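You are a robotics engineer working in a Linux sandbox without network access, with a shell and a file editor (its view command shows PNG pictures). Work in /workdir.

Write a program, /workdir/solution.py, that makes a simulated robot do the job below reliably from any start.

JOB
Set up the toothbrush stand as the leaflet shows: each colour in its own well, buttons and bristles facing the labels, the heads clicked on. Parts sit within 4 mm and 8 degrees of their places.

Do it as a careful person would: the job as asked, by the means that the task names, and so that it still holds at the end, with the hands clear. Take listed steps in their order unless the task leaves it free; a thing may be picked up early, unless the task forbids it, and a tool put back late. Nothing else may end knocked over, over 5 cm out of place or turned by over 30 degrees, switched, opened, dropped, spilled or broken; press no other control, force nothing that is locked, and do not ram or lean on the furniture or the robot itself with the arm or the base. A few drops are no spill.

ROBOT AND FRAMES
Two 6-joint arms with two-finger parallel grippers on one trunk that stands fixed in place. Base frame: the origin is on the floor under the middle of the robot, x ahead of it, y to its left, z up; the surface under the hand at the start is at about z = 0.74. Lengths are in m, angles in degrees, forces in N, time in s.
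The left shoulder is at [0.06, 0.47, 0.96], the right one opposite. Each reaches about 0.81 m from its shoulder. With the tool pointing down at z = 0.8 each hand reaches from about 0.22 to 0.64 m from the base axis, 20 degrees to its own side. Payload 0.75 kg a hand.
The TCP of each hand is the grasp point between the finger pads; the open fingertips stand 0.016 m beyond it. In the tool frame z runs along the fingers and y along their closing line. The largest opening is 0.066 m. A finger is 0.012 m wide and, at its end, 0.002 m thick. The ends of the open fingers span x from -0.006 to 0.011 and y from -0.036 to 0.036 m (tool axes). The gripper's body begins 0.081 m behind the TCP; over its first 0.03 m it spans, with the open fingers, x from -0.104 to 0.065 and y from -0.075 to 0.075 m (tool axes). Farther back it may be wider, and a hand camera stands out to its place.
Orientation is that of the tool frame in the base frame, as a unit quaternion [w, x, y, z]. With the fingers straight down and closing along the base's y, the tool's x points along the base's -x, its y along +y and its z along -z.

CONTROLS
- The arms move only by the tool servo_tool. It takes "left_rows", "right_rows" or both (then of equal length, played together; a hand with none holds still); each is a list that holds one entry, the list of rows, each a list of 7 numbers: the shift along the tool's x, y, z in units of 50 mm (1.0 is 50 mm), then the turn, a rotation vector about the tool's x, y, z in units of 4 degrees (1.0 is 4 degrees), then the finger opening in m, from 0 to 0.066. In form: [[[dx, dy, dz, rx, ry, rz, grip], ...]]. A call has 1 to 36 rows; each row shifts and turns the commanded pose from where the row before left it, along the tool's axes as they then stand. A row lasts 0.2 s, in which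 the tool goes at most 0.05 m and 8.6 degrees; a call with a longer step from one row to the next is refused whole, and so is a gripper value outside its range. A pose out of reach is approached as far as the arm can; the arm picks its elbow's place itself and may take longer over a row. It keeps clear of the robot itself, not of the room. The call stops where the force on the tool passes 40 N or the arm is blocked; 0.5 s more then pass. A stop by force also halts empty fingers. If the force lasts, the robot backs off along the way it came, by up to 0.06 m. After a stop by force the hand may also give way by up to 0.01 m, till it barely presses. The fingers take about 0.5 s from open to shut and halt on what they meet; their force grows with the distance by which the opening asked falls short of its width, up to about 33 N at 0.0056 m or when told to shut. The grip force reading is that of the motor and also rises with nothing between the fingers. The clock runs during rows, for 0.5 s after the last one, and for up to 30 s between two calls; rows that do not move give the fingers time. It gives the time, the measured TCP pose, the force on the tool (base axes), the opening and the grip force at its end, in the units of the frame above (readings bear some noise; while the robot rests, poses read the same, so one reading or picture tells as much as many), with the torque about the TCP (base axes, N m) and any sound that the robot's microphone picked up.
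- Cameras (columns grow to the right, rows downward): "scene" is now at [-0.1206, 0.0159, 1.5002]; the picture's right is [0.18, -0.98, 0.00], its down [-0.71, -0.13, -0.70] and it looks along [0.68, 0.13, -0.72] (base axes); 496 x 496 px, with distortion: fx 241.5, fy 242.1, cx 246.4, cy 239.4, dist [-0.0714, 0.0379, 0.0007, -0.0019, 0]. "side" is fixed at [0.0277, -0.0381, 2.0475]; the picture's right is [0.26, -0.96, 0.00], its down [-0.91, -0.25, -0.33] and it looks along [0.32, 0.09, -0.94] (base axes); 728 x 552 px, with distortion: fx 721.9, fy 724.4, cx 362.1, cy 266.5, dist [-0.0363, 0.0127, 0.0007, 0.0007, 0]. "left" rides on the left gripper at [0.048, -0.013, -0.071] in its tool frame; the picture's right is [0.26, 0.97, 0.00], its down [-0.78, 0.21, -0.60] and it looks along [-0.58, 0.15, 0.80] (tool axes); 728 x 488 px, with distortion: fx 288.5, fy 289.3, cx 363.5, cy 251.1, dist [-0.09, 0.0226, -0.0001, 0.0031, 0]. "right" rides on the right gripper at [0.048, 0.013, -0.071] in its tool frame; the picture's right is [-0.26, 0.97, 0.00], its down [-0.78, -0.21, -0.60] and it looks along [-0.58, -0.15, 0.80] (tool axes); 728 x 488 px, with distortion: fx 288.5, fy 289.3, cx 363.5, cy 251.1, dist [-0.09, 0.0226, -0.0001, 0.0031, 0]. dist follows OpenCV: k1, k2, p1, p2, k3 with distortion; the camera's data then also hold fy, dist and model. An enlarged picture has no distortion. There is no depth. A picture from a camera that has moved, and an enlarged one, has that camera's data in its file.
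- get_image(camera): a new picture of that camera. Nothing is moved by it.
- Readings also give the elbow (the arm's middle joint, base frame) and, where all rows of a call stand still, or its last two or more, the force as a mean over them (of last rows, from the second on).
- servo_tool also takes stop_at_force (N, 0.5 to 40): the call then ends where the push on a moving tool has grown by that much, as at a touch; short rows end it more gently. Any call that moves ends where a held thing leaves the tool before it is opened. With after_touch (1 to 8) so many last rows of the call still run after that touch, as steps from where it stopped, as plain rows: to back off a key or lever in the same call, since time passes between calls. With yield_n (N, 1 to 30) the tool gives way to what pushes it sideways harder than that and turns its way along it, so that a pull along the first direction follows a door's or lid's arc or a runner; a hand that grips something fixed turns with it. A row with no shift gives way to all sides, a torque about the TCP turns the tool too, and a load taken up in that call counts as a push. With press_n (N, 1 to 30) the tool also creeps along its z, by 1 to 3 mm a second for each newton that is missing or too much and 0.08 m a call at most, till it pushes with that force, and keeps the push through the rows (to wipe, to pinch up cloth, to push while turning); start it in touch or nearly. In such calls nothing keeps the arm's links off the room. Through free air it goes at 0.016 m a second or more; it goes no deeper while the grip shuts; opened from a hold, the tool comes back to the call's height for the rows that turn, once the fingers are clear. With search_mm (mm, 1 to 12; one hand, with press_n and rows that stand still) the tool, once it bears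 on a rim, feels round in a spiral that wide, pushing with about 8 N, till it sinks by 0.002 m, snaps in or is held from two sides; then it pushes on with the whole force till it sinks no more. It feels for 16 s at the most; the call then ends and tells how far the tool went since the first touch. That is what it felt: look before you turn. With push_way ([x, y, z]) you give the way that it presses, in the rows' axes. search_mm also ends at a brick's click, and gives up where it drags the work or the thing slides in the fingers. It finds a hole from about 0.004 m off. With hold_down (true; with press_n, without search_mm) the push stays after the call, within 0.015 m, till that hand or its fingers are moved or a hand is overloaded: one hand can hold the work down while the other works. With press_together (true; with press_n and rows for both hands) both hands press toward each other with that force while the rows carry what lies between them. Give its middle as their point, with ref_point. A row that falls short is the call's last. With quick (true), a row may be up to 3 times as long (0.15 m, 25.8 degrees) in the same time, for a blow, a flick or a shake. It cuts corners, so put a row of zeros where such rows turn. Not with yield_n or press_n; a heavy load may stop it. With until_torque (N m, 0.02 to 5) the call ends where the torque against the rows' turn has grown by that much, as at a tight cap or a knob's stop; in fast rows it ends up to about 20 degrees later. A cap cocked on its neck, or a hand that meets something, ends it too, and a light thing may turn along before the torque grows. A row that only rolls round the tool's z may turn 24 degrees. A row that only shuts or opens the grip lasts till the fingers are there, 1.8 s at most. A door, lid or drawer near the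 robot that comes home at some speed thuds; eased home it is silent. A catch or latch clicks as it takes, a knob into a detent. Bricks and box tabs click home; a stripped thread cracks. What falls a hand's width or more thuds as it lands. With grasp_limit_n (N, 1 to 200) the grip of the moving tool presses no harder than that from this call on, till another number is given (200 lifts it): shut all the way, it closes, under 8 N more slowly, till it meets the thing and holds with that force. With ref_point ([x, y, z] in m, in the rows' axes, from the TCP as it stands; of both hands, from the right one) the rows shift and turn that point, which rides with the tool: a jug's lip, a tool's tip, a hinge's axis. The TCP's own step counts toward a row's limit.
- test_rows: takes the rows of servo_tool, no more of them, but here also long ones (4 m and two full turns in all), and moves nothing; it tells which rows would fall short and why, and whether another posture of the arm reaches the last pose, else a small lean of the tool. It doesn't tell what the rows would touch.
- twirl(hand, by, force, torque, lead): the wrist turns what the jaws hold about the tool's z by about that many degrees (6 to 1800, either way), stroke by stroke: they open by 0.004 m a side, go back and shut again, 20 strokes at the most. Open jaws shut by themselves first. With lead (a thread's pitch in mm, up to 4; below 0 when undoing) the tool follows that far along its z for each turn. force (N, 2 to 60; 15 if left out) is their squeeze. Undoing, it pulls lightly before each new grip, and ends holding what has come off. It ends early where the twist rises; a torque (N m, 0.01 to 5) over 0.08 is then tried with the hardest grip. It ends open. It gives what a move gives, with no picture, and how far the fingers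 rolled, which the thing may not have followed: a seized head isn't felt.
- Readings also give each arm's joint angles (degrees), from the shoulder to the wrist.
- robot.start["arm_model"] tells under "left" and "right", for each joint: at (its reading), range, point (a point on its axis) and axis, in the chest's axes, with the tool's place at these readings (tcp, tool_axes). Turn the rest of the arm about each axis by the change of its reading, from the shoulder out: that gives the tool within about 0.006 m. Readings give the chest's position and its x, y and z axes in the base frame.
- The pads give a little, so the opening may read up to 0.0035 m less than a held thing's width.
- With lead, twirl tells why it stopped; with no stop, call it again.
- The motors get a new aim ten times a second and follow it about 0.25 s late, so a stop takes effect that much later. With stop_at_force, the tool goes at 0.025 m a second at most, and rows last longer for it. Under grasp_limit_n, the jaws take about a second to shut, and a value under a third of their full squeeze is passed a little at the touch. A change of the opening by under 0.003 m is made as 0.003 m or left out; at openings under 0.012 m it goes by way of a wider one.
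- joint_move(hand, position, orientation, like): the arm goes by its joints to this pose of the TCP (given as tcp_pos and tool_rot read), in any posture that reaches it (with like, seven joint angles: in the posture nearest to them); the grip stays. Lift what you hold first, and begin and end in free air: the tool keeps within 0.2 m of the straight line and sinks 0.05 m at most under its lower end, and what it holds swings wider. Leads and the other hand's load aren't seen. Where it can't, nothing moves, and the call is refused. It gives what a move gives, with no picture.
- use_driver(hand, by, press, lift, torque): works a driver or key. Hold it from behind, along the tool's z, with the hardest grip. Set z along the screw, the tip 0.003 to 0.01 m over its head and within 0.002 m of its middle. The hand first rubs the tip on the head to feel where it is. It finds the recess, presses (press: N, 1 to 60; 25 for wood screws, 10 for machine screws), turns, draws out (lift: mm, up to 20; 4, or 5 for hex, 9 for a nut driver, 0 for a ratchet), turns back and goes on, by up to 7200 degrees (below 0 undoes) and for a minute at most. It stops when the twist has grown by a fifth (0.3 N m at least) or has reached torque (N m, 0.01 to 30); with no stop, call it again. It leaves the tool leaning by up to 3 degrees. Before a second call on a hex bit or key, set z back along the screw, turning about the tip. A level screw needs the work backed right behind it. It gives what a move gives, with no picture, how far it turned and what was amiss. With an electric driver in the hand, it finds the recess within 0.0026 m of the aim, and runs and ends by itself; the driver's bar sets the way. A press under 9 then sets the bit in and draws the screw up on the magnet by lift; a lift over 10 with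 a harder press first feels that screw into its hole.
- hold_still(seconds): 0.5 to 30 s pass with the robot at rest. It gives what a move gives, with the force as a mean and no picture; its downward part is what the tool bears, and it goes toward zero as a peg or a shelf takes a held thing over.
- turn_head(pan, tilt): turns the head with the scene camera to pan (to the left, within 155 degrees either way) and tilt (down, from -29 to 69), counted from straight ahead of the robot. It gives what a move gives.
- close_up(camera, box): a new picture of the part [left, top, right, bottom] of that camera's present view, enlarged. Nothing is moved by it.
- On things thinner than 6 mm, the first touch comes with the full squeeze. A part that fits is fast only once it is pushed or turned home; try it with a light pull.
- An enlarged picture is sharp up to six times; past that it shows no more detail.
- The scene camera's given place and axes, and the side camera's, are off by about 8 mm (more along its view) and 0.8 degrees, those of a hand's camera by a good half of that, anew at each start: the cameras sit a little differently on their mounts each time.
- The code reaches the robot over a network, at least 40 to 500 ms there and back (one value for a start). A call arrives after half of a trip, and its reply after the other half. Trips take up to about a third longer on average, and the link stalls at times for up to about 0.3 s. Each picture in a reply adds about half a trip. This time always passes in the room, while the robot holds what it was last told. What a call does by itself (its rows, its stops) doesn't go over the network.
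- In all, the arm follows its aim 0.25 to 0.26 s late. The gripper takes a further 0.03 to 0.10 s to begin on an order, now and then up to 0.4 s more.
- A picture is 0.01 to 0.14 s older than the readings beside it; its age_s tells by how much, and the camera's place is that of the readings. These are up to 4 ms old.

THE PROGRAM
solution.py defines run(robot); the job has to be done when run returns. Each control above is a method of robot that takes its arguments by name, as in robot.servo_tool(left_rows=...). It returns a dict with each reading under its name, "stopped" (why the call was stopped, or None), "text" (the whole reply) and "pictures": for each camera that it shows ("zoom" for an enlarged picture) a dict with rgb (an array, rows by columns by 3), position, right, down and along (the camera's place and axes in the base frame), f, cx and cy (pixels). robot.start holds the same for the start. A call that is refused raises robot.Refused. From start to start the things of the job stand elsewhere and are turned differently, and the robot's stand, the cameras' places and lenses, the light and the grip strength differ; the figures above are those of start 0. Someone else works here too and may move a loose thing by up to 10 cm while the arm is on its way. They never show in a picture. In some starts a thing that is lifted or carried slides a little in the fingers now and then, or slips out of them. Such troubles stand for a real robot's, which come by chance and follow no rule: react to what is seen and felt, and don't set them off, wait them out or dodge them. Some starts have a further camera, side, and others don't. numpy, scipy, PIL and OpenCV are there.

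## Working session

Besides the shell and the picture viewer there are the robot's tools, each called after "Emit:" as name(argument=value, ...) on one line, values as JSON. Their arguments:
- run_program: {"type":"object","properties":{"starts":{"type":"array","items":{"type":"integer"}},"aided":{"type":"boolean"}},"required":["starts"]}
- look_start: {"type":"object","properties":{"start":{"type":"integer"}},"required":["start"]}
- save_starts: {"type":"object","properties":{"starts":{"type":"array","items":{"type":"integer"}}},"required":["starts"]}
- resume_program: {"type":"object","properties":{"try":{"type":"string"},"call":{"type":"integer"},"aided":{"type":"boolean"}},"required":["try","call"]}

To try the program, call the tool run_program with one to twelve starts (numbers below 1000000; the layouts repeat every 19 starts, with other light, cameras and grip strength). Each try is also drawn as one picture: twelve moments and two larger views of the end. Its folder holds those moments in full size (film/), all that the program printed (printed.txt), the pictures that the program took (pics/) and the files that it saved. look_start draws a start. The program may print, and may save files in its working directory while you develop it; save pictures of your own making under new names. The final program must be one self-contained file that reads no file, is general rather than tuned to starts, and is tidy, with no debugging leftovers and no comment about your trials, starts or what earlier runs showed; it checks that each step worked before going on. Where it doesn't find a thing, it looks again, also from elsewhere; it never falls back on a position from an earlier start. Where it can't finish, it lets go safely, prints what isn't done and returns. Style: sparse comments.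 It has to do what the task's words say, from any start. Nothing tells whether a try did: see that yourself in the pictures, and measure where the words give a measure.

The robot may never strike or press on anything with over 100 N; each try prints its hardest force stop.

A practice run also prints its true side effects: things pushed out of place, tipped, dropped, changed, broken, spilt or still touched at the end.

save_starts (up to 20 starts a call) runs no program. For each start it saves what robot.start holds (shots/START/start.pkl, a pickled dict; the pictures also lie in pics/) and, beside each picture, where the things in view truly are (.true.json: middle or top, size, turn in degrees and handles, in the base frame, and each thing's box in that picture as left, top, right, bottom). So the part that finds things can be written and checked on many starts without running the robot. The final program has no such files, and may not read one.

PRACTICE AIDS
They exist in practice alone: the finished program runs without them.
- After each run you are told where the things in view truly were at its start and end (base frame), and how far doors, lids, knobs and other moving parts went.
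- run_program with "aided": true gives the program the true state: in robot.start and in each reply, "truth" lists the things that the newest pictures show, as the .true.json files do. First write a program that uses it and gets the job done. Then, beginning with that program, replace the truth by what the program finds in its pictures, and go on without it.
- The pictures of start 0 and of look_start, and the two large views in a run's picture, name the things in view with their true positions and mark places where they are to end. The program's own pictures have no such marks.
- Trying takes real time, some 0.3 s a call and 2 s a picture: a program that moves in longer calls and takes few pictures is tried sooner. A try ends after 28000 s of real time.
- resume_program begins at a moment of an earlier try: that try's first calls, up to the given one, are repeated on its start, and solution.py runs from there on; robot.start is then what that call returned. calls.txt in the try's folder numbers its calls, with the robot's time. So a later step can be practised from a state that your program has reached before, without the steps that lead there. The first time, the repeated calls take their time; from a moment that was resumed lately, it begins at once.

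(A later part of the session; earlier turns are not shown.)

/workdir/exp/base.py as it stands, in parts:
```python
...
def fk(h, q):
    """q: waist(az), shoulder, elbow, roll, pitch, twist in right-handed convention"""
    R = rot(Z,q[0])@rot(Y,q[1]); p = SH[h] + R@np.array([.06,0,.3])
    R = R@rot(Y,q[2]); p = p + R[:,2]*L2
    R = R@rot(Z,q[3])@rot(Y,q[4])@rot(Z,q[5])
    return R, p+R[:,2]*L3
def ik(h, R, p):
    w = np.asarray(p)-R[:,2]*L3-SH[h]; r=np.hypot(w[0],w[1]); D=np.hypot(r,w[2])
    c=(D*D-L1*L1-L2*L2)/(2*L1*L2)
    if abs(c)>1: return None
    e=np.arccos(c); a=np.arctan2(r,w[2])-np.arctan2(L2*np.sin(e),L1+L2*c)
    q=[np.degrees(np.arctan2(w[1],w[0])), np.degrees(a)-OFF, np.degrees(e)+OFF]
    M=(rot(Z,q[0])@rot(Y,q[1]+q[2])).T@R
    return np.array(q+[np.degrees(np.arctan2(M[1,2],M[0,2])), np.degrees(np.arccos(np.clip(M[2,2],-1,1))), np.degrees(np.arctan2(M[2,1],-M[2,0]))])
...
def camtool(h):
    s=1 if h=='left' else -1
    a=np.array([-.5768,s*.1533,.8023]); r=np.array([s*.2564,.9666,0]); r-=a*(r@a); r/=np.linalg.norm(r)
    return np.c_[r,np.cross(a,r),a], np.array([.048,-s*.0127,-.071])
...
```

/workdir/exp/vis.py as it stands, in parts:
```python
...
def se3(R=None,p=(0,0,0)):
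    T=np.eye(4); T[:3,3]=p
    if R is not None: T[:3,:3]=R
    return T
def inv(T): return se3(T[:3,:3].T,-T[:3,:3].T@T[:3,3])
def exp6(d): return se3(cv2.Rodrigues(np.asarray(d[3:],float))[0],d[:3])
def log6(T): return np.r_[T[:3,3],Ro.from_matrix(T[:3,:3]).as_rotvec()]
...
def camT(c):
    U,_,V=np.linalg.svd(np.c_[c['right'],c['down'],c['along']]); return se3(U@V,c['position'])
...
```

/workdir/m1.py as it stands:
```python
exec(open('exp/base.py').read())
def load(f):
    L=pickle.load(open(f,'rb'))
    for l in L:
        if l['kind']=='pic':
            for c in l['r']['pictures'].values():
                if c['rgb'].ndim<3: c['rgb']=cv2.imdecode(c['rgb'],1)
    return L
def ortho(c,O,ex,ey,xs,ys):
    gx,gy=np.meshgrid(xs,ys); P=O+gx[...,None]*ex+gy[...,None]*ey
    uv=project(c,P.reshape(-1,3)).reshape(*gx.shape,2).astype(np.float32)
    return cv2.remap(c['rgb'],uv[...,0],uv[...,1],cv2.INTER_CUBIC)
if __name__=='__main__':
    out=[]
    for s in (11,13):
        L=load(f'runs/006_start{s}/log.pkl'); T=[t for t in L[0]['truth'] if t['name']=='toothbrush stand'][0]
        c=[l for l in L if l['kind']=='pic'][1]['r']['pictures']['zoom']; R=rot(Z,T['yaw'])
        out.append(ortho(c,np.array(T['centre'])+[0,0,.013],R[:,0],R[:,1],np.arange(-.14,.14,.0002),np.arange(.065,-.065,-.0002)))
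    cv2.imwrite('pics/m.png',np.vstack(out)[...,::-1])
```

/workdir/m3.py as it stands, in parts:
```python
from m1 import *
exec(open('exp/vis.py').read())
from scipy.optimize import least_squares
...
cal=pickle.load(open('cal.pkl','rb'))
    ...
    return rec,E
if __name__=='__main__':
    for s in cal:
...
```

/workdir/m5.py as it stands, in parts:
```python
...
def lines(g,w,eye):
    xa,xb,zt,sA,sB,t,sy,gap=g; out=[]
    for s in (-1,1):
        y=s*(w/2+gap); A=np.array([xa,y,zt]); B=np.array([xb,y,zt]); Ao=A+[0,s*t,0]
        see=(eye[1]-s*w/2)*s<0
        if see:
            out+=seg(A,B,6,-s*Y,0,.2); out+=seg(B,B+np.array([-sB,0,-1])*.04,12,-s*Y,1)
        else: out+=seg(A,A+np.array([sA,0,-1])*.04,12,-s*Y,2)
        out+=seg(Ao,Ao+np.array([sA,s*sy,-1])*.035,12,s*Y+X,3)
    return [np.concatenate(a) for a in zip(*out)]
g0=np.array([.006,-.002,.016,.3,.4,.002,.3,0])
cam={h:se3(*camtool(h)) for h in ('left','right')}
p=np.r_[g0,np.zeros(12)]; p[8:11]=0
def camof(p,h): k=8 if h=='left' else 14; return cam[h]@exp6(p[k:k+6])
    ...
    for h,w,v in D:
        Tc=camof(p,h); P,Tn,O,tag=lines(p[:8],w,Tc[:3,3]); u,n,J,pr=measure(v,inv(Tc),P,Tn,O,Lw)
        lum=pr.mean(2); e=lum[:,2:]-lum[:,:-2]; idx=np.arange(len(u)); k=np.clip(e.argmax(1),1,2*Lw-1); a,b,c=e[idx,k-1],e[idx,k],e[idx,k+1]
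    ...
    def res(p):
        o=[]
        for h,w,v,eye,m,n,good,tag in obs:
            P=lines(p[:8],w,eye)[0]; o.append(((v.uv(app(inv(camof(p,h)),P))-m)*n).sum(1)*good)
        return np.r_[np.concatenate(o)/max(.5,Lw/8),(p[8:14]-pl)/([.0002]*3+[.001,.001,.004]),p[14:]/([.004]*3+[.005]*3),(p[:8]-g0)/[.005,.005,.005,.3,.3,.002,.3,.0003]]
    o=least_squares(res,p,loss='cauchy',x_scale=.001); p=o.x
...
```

```bash
cd /workdir; python3 - <<'EOF'
s=open('m5.py').read()
s=s.replace("xa,xb,zt,sA,sB,t,sy,gap=g;","xa,xb,zt,sA,sB,t,sy,gap=g[:8]; iy,dzb,dyb,ax,az=g[20:25];")
s=s.replace("A=np.array([xa,y,zt]); B=np.array([xb,y,zt])","A=np.array([xa+s*ax,y,zt+s*az]); B=np.array([xb+s*ax,y+s*dyb,zt+dzb+s*az])")
s=s.replace("[-sB,0,-1]","[-sB,s*iy,-1]").replace("[sA,0,-1]","[sA,s*iy,-1]").replace("lines(p[:8],","lines(p,")
s=s.replace("p=np.r_[g0,np.zeros(12)]","p=np.r_[g0,np.zeros(17)]").replace("p[14:]/([.004]*3+[.005]*3)","p[14:20]/([.004]*3+[.005]*3),p[20:]/[.05,.002,.001,.001,.001]")
s=s.replace("g0=np.array([.006,-.002,.016,.3,.4,.002,.3,0])","g0=np.array([.0078,-.0025,.016,.22,.12,.001,.4,0])")
open('m5.py','w').write(s)
EOF
python3 m5.py | tail -4
```

```text
0.11873593786169116 [  8.07  -1.55  15.18 197.13 378.06   1.94 446.98  -0.06] [  1.83  -2.39   6.71  -2.22  -2.85  -6.07   3.65   4.88   2.86  -2.35  -1.97   3.29 108.55  -0.44  -0.18  -0.12   0.21]
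0.18580716096096148 [  8.06  -1.61  15.33 196.68 374.28   1.78 448.35  -0.01] [  1.86  -2.39   6.71  -2.21  -2.75  -6.01   3.6    4.86   2.91  -2.31  -0.97   3.25 106.89  -0.48  -0.2   -0.06   0.08]
0.2665000521160863 [  8.06  -1.61  15.34 196.74 373.86   1.76 448.34   0.  ] [  1.89  -2.39   6.71  -2.16  -2.88  -6.13   3.59   4.84   2.94  -2.41  -0.78   3.08 106.7   -0.48  -0.21  -0.03   0.05]
0.260369392262007 [  8.06  -1.61  15.35 196.76 373.82   1.76 448.38   0.  ] [  1.89  -2.39   6.71  -2.16  -2.88  -6.14   3.59   4.84   2.94  -2.46  -0.76   3.07 106.69  -0.48  -0.21  -0.03   0.04]
```

```bash
cd /workdir
cat > m6.py <<'EOF'
from m1 import *
exec(open('exp/vis.py').read())
CAL={'left':([-1.5,.29,.14,3.46,-1.28,-.45],[.00151,-.00236,.00669,*np.radians([-.13,-.18,-.16])])}
import m3
def calib(s,h):
    import io,contextlib
    from scipy.optimize import least_squares
    rec=[x for x in m3.cal[s] if x['h']==h and x['f']['q']>.6]; TC=se3(*camtool(h))
    Ws=[np.linalg.cholesky(np.linalg.inv(np.linalg.inv(x['f']['H']+np.eye(6))*2+np.diag([.0005]*3+[.001]*3)**2)).T for x in rec]
    def tc(Tr,p): T=Tr@inv(TC); return se3(*fk(h,ik(h,T[:3,:3],T[:3,3])+p[:6]*[2,.5,.5,2,2,2]))@TC@exp6(p[6:]*([.004]*3+[.006]*3))
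    o=least_squares(lambda p:np.r_[np.concatenate([w@log6(inv(x['f']['T'])@inv(tc(x['Tr'],p))@x['W']) for x,w in zip(rec,Ws)]),p,(p[6:9]*4-[3.6,4.84,2.94])*(h=='right')*3],np.zeros(12))
    return lambda Tr: tc(Tr,o.x)
if __name__=='__main__':
    F={h:calib(0,h) for h in ('left','right')}
    L=[l for l in load('runs/005_start0/log.pkl') if l['kind']=='pic' and l['box'] is not None]
    out=[]
    for i,P,z0,z1 in ((4,[.486,-.011],-.005,.095),(5,[.576,.253],-.005,.095),(5,[.576,.253],.09,.19),(6,[.576,.253],.09,.19),(8,[.513,-.231],-.005,.095),(10,[.341,-.213],-.005,.095)):
        l=L[i]; c=dict(l['r']['pictures']['zoom']); T=F[l['cam']](camT(c)); c.update(position=T[:3,3],right=T[:3,0],down=T[:3,1],along=T[:3,2])
        O=np.r_[P,.74]; ex=np.cross(O-T[:3,3],Z); ex/=np.linalg.norm(ex)
        im=ortho(c,O,ex,Z,np.arange(-.02,.02,.000125),np.arange(z1,z0,-.000125))[:800,:320].copy(); im=np.clip(im*1.3,0,255).astype(np.uint8)
        for z in np.arange(np.ceil(z0*200)/200,z1,.005):
            y=int(round((z1-z)/.000125)); cv2.line(im,(0,y),(12,y),(255,255,0)); cv2.line(im,(308,y),(320,y),(255,255,0))
            if round(z*1000)%10==0: cv2.putText(im,f'{z*1e3:.0f}',(14,y+4),0,.4,(255,255,0))
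        for x in range(0,320,40): cv2.line(im,(x,790),(x,800),(255,255,0))
        out.append(im); print(l['tag'],T[:3,3]-O)
    cv2.imwrite('pics/m.png',np.hstack(out)[...,::-1])
EOF
python3 m6.py
```

```text
timer [-0.09  0.08  0.1 ]
handle [-0.16  0.04  0.24]
handle [-0.16  0.04  0.24]
handle [-0.11  0.02  0.22]
hood [-0.1  -0.04  0.16]
head [-0.1   0.01  0.13]
```

View /workdir/pics/m.png

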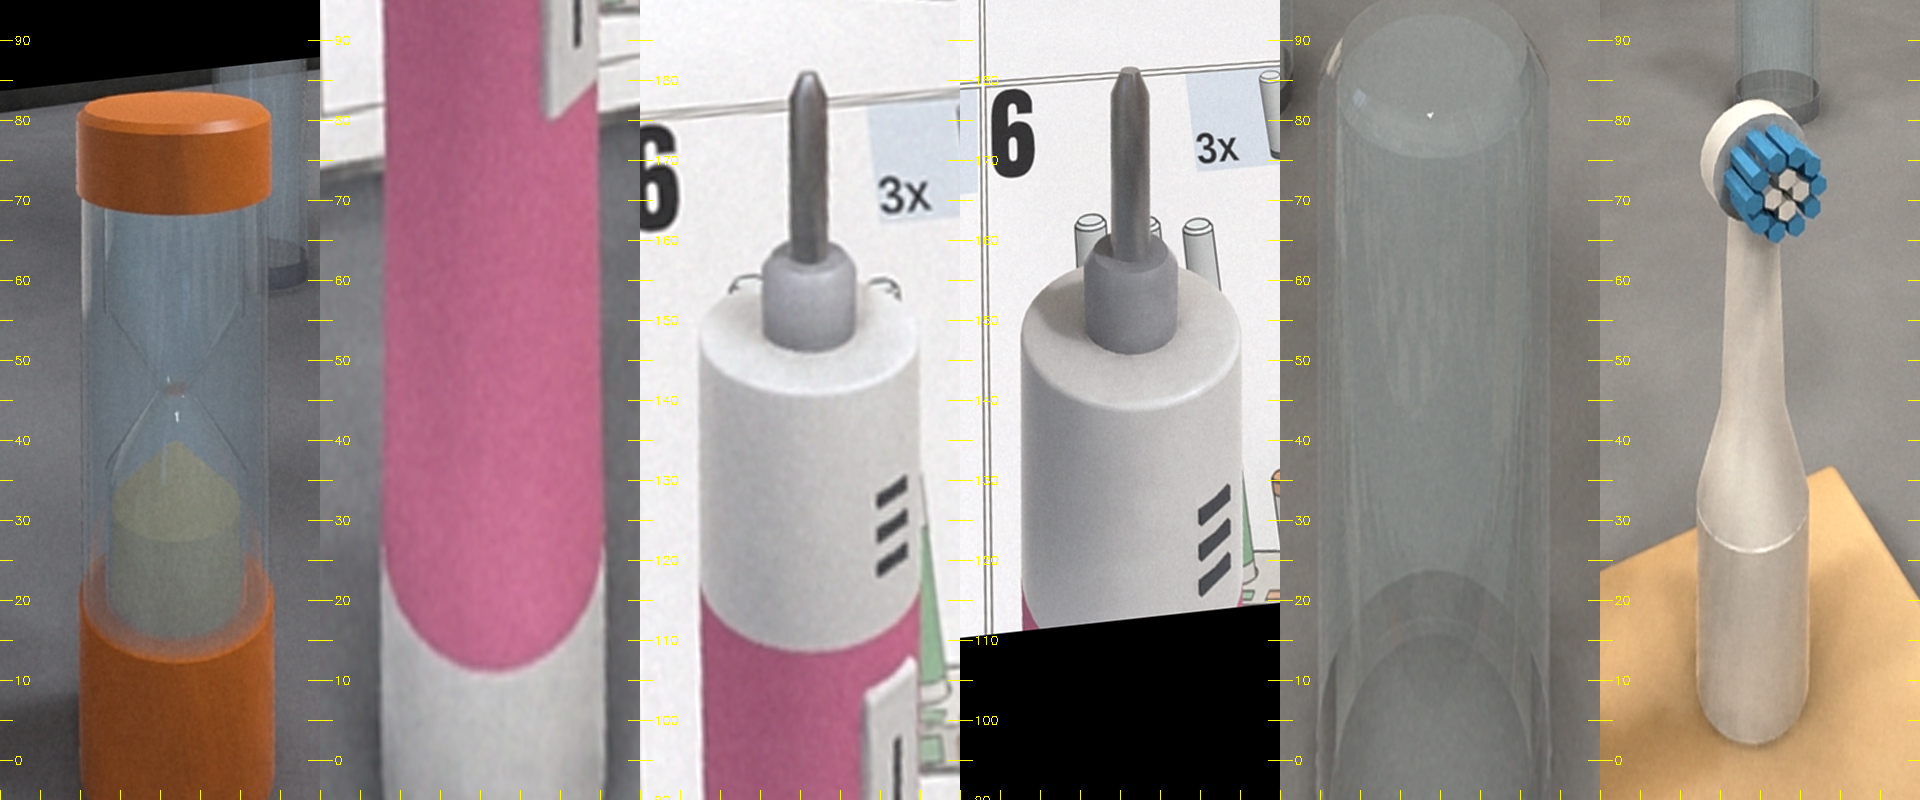

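```bash
cd /workdir && ls -la . exp runs && cat exp/base.py
```

```text
.:
total 64804
drwxr-xr-x  8 agent agent     4096 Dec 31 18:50 .
drwxr-xr-x 22 root  root      4096 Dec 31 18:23 ..
-rw-r--r--  1 agent agent      766 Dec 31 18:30 c1.py
-rw-r--r--  1 agent agent      253 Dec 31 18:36 c2.py
-rw-r--r--  1 agent agent      539 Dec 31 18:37 c3.py
-rw-r--r--  1 agent agent  2697849 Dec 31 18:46 cal.pkl
-rw-r--r--  1 agent agent      273 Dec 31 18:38 dry.py
drwxr-xr-x  2 agent agent     4096 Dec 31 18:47 exp
-rw-r--r--  1 agent agent 63558887 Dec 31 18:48 fing.pkl
-rw-r--r--  1 agent agent      938 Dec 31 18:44 m1.py
-rw-r--r--  1 agent agent     1480 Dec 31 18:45 m2.py
-rw-r--r--  1 agent agent     1355 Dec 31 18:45 m2b.py
-rw-r--r--  1 agent agent     2246 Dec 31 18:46 m3.py
-rw-r--r--  1 agent agent      944 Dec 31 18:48 m4.py
-rw-r--r--  1 agent agent     2405 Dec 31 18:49 m5.py
-rw-r--r--  1 agent agent     1982 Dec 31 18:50 m6.py
-rw-r--r--  1 agent agent      509 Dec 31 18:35 mont.py
drwxr-xr-x  2 agent agent     4096 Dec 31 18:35 pics
drwxr-xr-x 11 agent agent     4096 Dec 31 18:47 runs
drwxr-xr-x 21 agent agent     4096 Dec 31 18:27 shots
-rw-r--r--  1 agent agent     7084 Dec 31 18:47 solution.py
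drwxr-xr-x  2 agent agent     4096 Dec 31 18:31 src
drwxr-xr-x  3 agent agent     4096 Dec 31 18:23 start0
-rw-r--r--  1 agent agent     1023 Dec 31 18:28 summ.py

exp:
total 44
drwxr-xr-x 2 agent agent 4096 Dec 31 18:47 .
drwxr-xr-x 8 agent agent 4096 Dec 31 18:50 ..
-rw-r--r-- 1 agent agent 5831 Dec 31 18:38 base.py
-rw-r--r-- 1 agent agent  818 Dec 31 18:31 e1.py
-rw-r--r-- 1 agent agent  653 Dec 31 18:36 e2.py
-rw-r--r-- 1 agent agent 1005 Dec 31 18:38 e3.py
-rw-r--r-- 1 agent agent 1514 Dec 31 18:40 e4.py
-rw-r--r-- 1 agent agent 1253 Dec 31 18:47 e5.py
-rw-r--r-- 1 agent agent 4788 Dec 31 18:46 vis.py

runs:
total 44
drwxr-xr-x 11 agent agent 4096 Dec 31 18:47 .
drwxr-xr-x  8 agent agent 4096 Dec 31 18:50 ..
drwxr-xr-x  4 agent agent 4096 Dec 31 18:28 002_start0
drwxr-xr-x  4 agent agent 4096 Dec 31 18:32 003_start0
drwxr-xr-x  4 agent agent 4096 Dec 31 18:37 004_start0
drwxr-xr-x  4 agent agent 4096 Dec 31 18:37 004_start7
drwxr-xr-x  4 agent agent 4096 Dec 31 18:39 005_start0
drwxr-xr-x  4 agent agent 4096 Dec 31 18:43 006_start0
drwxr-xr-x  4 agent agent 4096 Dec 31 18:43 006_start11
drwxr-xr-x  4 agent agent 4096 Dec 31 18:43 006_start13
drwxr-xr-x  4 agent agent 4096 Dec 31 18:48 007_start0
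import numpy as np, cv2, pickle, time
from scipy.spatial.transform import Rotation as Ro
np.set_printoptions(precision=4, suppress=True, linewidth=200)
def rot(ax, deg):
    return Ro.from_rotvec(np.radians(deg)*np.asarray(ax, float)).as_matrix()
X,Y,Z = np.eye(3)
def rv(R): return np.degrees(Ro.from_matrix(R).as_rotvec())
def tool(az, tilt, flip=False):
    R = rot(Z, az) @ rot(Y, 180 - tilt)
    return R @ rot(Z, 180) if flip else R
def pose(r, h):
    q = r[h+'_tool_rot']
    return Ro.from_quat([*q[1:], q[0]]).as_matrix(), np.array(r[h+'_tcp_pos'], float)
SH = {'left': np.array([.06,.47,.96]), 'right': np.array([.06,-.47,.96])}
def azim(h, p): d = np.asarray(p)-SH[h]; return np.degrees(np.arctan2(d[1], d[0]))
LOG=[]
class Arm:
    def __init__(s, robot, h):
        s.robot, s.h = robot, h
        s.R, s.p = pose(robot.start, h); s.g = robot.start[h+'_gripper_width']; s.g=min(s.g,.066)
    def rows(s, R, p, g=None, step=.025, astep=6, hold=0):
        g = s.g if g is None else g
        w = rv(s.R.T @ R); d = np.asarray(p)-s.p
        n = int(max(1, np.ceil(np.linalg.norm(d)/step), np.ceil(np.linalg.norm(w)/astep)))
        out = []
        for i in range(n):
            Ri = s.R @ Ro.from_rotvec(np.radians(w)*i/n).as_matrix()
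            out.append([*(Ri.T@d/n/.05), *(w/n/4), g])
        out += [[0]*6+[g]]*hold
        s.R, s.p, s.g = R, np.asarray(p, float), g
        return [[float(v) for v in r] for r in out]
    def go(s, R=None, p=None, g=None, step=.025, astep=6, hold=0, tag='', **kw):
        R = s.R if R is None else R; p = s.p if p is None else p
        rows = s.rows(R, p, g, step, astep, hold)
        for i in range(0, len(rows), 36):
            r = s.robot.servo_tool(**{s.h+'_rows': [rows[i:i+36]]}, **kw)
        s.r = r
        Rm, pm = pose(r, s.h)
        print(tag, s.h, 't', r['time_s'], 'cmd', s.p, 'err mm', np.round((pm-s.p)*1e3,1), 'deg', np.round(rv(Rm@s.R.T),2), 'F', r[s.h+'_force'], 'w', r[s.h+'_gripper_width'], r[s.h+'_gripper_force'], r['stopped'], list(r.get('pictures',{})))
        LOG.append(dict(kind='move', h=s.h, R=s.R, p=s.p, tag=tag, r={k:v for k,v in r.items() if k!='pictures'}))
        return r
def snap(robot, cam, box=None, tag=''):
    r = robot.get_image(camera=cam) if box is None else robot.close_up(camera=cam, box=[int(round(b)) for b in box])
    LOG.append(dict(kind='pic', cam=cam, box=box, tag=tag, r=r))
    return r
def save(name='log.pkl'): pickle.dump(LOG, open(name,'wb'))
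def truth(r, name): return [t for t in r['truth'] if name in t['name']]

L1, L2, L3, OFF = np.hypot(.3,.06), .3, .1997, np.degrees(np.arctan2(.06,.3))
def fk(h, q):
    """q: waist(az), shoulder, elbow, roll, pitch, twist in right-handed convention"""
    R = rot(Z,q[0])@rot(Y,q[1]); p = SH[h] + R@np.array([.06,0,.3])
    R = R@rot(Y,q[2]); p = p + R[:,2]*L2
    R = R@rot(Z,q[3])@rot(Y,q[4])@rot(Z,q[5])
    return R, p+R[:,2]*L3
def ik(h, R, p):
    w = np.asarray(p)-R[:,2]*L3-SH[h]; r=np.hypot(w[0],w[1]); D=np.hypot(r,w[2])
    c=(D*D-L1*L1-L2*L2)/(2*L1*L2)
    if abs(c)>1: return None
    e=np.arccos(c); a=np.arctan2(r,w[2])-np.arctan2(L2*np.sin(e),L1+L2*c)
    q=[np.degrees(np.arctan2(w[1],w[0])), np.degrees(a)-OFF, np.degrees(e)+OFF]
    M=(rot(Z,q[0])@rot(Y,q[1]+q[2])).T@R
    return np.array(q+[np.degrees(np.arctan2(M[1,2],M[0,2])), np.degrees(np.arccos(np.clip(M[2,2],-1,1))), np.degrees(np.arctan2(M[2,1],-M[2,0]))])
def joints(r,h):
    q=np.array(r[h+'_joint angles'])[[0,1,3,4,5,6]]
    return q*[-1,1,1,-1,1,-1] if h=='left' else q
def jgo(s, q, g=None, hold=0, tag='', speed=1., quiet=False, **kw):
    q0=ik(s.h,s.R,s.p); q=np.array(q,float)
    R,p=fk(s.h,q)
    n=int(max(1,np.ceil(np.linalg.norm(p-s.p)/.03/speed),np.ceil(np.abs(q-q0).max()/5/speed),np.ceil(np.linalg.norm(rv(R@s.R.T))/5/speed)))
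    rows=[]
    for i in range(1,n+1): rows+=s.rows(*fk(s.h,q0+(q-q0)*i/n),g,step=.045,astep=8)
    rows+=[[0.]*6+[s.g]]*hold
    for i in range(0,len(rows),36): r=s.robot.servo_tool(**{s.h+'_rows':[rows[i:i+36]]},**kw)
    s.r=r; Rm,pm=pose(r,s.h)
    if not quiet: print(tag,s.h,r['time_s'],'q',np.round(q,1),'dq',np.round(joints(r,s.h)-q,2),'mm',np.round((pm-p)*1e3,1),r[s.h+'_force'],r['stopped'], 'reach!' if 'out of reach' in r['text'] else '')
    LOG.append(dict(kind='move',h=s.h,R=s.R,p=s.p,q=q,tag=tag,r=r))
    return r
Arm.jgo=jgo
def pgo(s,R,p,**kw):
    q=ik(s.h,R,p); assert q is not None and q[2]>16 and q[4]>10 and q[4]<124, (q,p)
    return s.jgo(q,**kw)
Arm.pgo=pgo
def project(c,P):
    d=np.atleast_2d(P)-c['position']; x=d@c['right']/(d@c['along']); y=d@c['down']/(d@c['along'])
    if 'dist' in c:
        k1,k2,p1,p2,k3=c['dist']; r2=x*x+y*y; k=1+k1*r2+k2*r2*r2
        x,y=x*k+2*p1*x*y+p2*(r2+2*x*x), y*k+p1*(r2+2*y*y)+2*p2*x*y
    return np.c_[c['f']*x+c['cx'], c.get('fy',c['f'])*y+c['cy']]
def zoom_at(robot,cam,c,P,w,tag=''):
    u,v=project(c,P)[0]; H,W=c['rgb'].shape[:2]; hh=w*H/W
    u=np.clip(u,w/2,W-w/2); v=np.clip(v,hh/2,H-hh/2)
    return snap(robot,cam,[u-w/2,v-hh/2,u+w/2,v+hh/2],tag)
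def jac(h,q):
    R,p=fk(h,q); J=np.zeros((6,6))
    for j in range(6):
        R2,p2=fk(h,q+np.eye(6)[j]*1e-3); J[:3,j]=(p2-p)/np.radians(1e-3); J[3:,j]=rv(R2@R.T)/1e-3
    return J
def camtool(h):
    s=1 if h=='left' else -1
    a=np.array([-.5768,s*.1533,.8023]); r=np.array([s*.2564,.9666,0]); r-=a*(r@a); r/=np.linalg.norm(r)
    return np.c_[r,np.cross(a,r),a], np.array([.048,-s*.0127,-.071])
def viewpose(h,P,daz,tilt,dist,ang=22):
    az=azim(h,P)+daz; R=tool(az,tilt); C,c=camtool(h)
    d=C@np.array([0,-np.sin(np.radians(ang)),np.cos(np.radians(ang))])
    return R, np.asarray(P)-R@(c+d*dist)
def look(A,P,daz,tilt,dist,ws,ang=22,tag=''):
    R,p=viewpose(A.h,P,daz,tilt,dist,ang); A.pgo(R,p,tag=tag)
    c=snap(A.robot,A.h,tag=tag)['pictures'][A.h]
    for w in ws: zoom_at(A.robot,A.h,c,P,w,tag)
```

```bash
cd /workdir && cat exp/vis.py && cat exp/e5.py && cat summ.py
```

```text
from scipy.ndimage import gaussian_filter1d, maximum_filter1d
def se3(R=None,p=(0,0,0)):
    T=np.eye(4); T[:3,3]=p
    if R is not None: T[:3,:3]=R
    return T
def inv(T): return se3(T[:3,:3].T,-T[:3,:3].T@T[:3,3])
def exp6(d): return se3(cv2.Rodrigues(np.asarray(d[3:],float))[0],d[:3])
def log6(T): return np.r_[T[:3,3],Ro.from_matrix(T[:3,:3]).as_rotvec()]
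def app(T,P): return np.asarray(P)@T[:3,:3].T+T[:3,3]
def camT(c):
    U,_,V=np.linalg.svd(np.c_[c['right'],c['down'],c['along']]); return se3(U@V,c['position'])
class View:
    def __init__(s,c):
        s.rgb=c['rgb']; s.f,s.c=c['f'],np.array([c['cx'],c['cy']]); s.T=camT(c)
        im=cv2.GaussianBlur(s.rgb.astype(np.float32),(0,0),.8); s.img=im
        s.h,s.w=im.shape[:2]
    def uv(s,P): return P[...,:2]/np.maximum(P[...,2:],1e-3)*s.f+s.c
    def at(s,uv):
        uv=uv.astype(np.float32); sh=uv.shape[:-1]; uv=uv.reshape(sh[0],-1,2)
        return cv2.remap(s.img,uv[...,0],uv[...,1],cv2.INTER_LINEAR,borderMode=cv2.BORDER_REPLICATE).reshape(*sh,3)
def seg(a,b,n,out,tag,m=.08):
    t=np.linspace(m,1-m,n)[:,None]; a,b=np.array(a,float),np.array(b,float)
    return [(a+(b-a)*t,np.tile(b-a,(n,1)),np.tile(out,(n,1)),np.full(n,tag))]
SP=dict(lw=.0199,l0=-.03344,l1=-.02055,wy=.004,wr=.0153,tr=.0135,hx=.112,hy=.040,fil=.001,lz=.0264)
WX=[-.078,-.026,.026,.078]
def stand_edges(eye,sp=SP):
    E=[]; z=sp['lz']; w=sp['lw']
    for x in WX:
        E+=seg([x-w,sp['l0'],z],[x+w,sp['l0'],z],8,-Y,0)+seg([x-w,sp['l1'],z],[x+w,sp['l1'],z],8,Y,1)
        for s in (-1,1): E+=seg([x+s*w,sp['l0'],z],[x+s*w,sp['l1'],z],4,s*X,2,.2)
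        r=sp['wr'] if x<.07 else sp['tr']; a=np.arctan2(eye[1]-sp['wy'],eye[0]-x)+np.radians(np.linspace(-70,70,11))
        n=np.c_[np.cos(a),np.sin(a),0*a]; E+=[(n*r+[x,sp['wy'],.026],np.cross(Z,n),n,np.full(11,3))]
    f=sp['fil']
    for o,h,l,n in ((X,sp['hx'],.026,8),(-X,sp['hx'],.026,8),(Y,sp['hy'],.098,24),(-Y,sp['hy'],.098,24)):
        t=np.cross(Z,o); c=o*(h-f)+Z*(.026-f); v=eye-c; v-=t*(v@t); D=np.linalg.norm(v); v/=D
        if v@o<-.05:
            m=np.cross(t,v); m*=np.sign(m@o); m=m*np.sqrt(1-(f/D)**2)+v*f/D
            E+=seg(c+m*f-t*l,c+m*f+t*l,n,-m,4 if abs(o[0]) else 5,0)
    return [np.concatenate(a) for a in zip(*E)]
def measure(v,T,P,Tn,O,L):
    Pc=app(T,P); R=T[:3,:3]; u=v.uv(Pc); t=v.uv(Pc+1e-4*Tn@R.T/np.linalg.norm(Tn,axis=1)[:,None])-u
    t/=np.linalg.norm(t,axis=1)[:,None]+1e-12; n=t[:,::-1]*[1,-1]
    n*=np.sign(((v.uv(Pc+1e-4*O@R.T)-u)*n).sum(1))[:,None]
    g=np.c_[n,-(n*Pc[:,:2]).sum(1)/Pc[:,2]]*(v.f/Pc[:,2:])@R
    J=np.c_[g,np.cross(P,g)]
    s=np.arange(-L-1,L+2)
    pr=v.at(u[:,None,None]+n[:,None,None]*s[:,None,None]+t[:,None,None]*np.array([-2,0,2])[:,None]).mean(2)
    return u,n,J,pr
def fit(v,model,T,cov,mask=None,draw=None,rng=np.random.default_rng(0)):
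    T0=T.copy(); Pi=np.linalg.inv(cov); C=cov
    for it in range(6):
        P,Tn,O,tag=model(inv(T)[:3,3])
        u,n,J,_=measure(v,T,P,Tn,O,1)
        sd=np.sqrt(np.einsum('ij,jk,ik->i',J,C,J)); L=int(np.clip(3*np.median(sd)+4,5,150))
        u,n,J,pr=measure(v,T,P,Tn,O,L)
        ok=(u>3).all(1)&(u<[v.w-4,v.h-4]).all(1)
        if ok.sum()<10: return None
        u,n,J,pr,tag=u[ok],n[ok],J[ok],pr[ok],tag[ok]
        lg=pr/150; d=(lg[:,2:]-lg[:,:-2])
        chroma=-lg.min(2)
        e=np.where((tag<3)[:,None],chroma[:,:-2]-chroma[:,2:],d.mean(2)); e=np.maximum(e,0)
        x0=log6(inv(T0)@T); idx=np.arange(len(u))
        if it<3:
            sc=np.minimum(e/.1,1); mu=np.zeros(6); S=C
            for k in range(4):
                D=rng.multivariate_normal(mu,S,1500); wd=max(1,np.median(np.sqrt(np.einsum('ij,jk,ik->i',J,S,J)))*.3)
                sm=gaussian_filter1d(maximum_filter1d(sc,int(wd)*2+1,axis=1),wd*.7,axis=1)
                s=sm[idx,np.clip(np.round(D@J.T).astype(int)+L,0,2*L)].sum(1)-.5*np.einsum('ij,jk,ik->i',D+x0,Pi,D+x0)
                b=D[np.argsort(-s)[:40]]; mu=b[:10].mean(0); S=np.cov(b.T)*1.2+S*.01
            T=T@exp6(mu); C=S+C*.05
        else:
            k=np.clip((e*np.exp(-.5*(np.arange(-L,L+1)/3.)**2)).argmax(1),1,2*L-1)
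            a,b,c=e[idx,k-1],e[idx,k],e[idx,k+1]; good=(b>=a)&(b>=c)&(b>.04)
            r=k-L+np.clip(.5*(a-c)/np.minimum(a-2*b+c,-1e-6),-1,1); dx=np.zeros(6)
            for s in (2,1.2,.7,.5):
                w=good/(1+((r-J@dx)/s)**2)**2/.5**2; H=J.T@(J*w[:,None])
                dx=np.linalg.solve(H+Pi,J.T@(w*r)-Pi@x0)
            T=T@exp6(dx); res=r-J@dx; inl=good&(abs(res)<1.2); C=np.linalg.inv(H+Pi)
    if draw is not None:
        for p,i in zip(u+n*(J@dx)[:,None],inl): cv2.circle(draw,tuple((p*8).astype(int)),12,(0,255,0) if i else (255,0,0),-1,cv2.LINE_AA,3)
    return dict(T=T,H=H,q=inl.mean(),n=inl.sum(),res=res[inl],tag=tag[inl],J=J[inl],scale=np.linalg.norm(J[inl,:3],axis=1))
def jm(A,q):
    R,p=fk(A.h,q); x=Ro.from_matrix(R).as_quat(); like=np.array(q)*([-1,1,1,-1,1,-1] if A.h=='left' else 1)
    r=A.robot.joint_move(hand=A.h,position=list(map(float,p)),orientation=[float(x[3]),*map(float,x[:3])],like=[float(v) for v in np.insert(like,2,0)])
    A.R,A.p=R,p; print('jm',r['time_s'],np.round(joints(r,A.h)-q,2),[l for l in r['text'].split('\n') if not l.startswith(('left_','right_','chest','head'))])
def run(robot):
    L, Rr = Arm(robot,'left'), Arm(robot,'right')
    L.go(p=L.p+[0,0,.05]); park={'left':ik('left',tool(10,60),[.42,.53,1.12]),'right':ik('right',tool(-10,60),[.42,-.53,1.12])}
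    for A in (L,Rr):
        jm(A,park[A.h]); A.jgo(park[A.h]+3); A.jgo(park[A.h]); A.jgo(park[A.h]-3); A.jgo(park[A.h])
        A.jgo(park[A.h]+[0,0,-25,0,0,0])
        for g in (.066,.05,.035,.02,.008,.066):
            A.go(g=g,hold=4,tag='fing'); snap(robot,A.h,[2,2,726,486],tag='fing'); 
            snap(robot,A.h,[190,90,540,330],tag='tips')
    L.pgo(tool(0,60),[.45,.15,1.10])
    for daz,tl,d in ((20,80,.4),(28,60,.35)):
        R,p=viewpose('right',[.38,.15,1.13],daz,tl,d,22); print(p); Rr.pgo(R,p)
        c=snap(robot,'right')['pictures']['right']; zoom_at(robot,'right',c,[.38,.15,1.13],300,'grip')
    save()
import pickle, json, glob, numpy as np
from PIL import Image, ImageDraw
for s in range(19):
    st=pickle.load(open(f'shots/{s}/start.pkl','rb'))
    T={}
    for f in glob.glob(f'shots/{s}/pics/*.true.json'):
        for t in json.load(open(f))['things']:
            T[(t['name'],tuple(t['centre']))]=t
    print(s, list(st['pictures']), st['left_tcp_pos'], st['right_tcp_pos'], st['head pan, tilt'], np.round(st['pictures']['scene']['position'],3))
    print('   ', '; '.join(f"{t['name'].replace('brush ','').replace('tooth','')} {t['centre'][0]:.2f},{t['centre'][1]:.2f} y{t['yaw']:.0f}" for k,t in sorted(T.items())))
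    if s<19: print('   ', {t['name'].split()[-1]:(t['size'],t['foot_top_z'][0]) for k,t in sorted(T.items())}) if s<3 else None
W=Image.new('RGB',(5*400,4*300))
for s in range(19):
    m=Image.open(f'shots/{s}/pics/000_scene.png').crop((80,120,420,375)).resize((400,300),Image.LANCZOS)
    ImageDraw.Draw(m).text((3,3),str(s),fill='red')
    W.paste(m,((s%5)*400,(s//5)*300))
W.save('pics/all.png')
```

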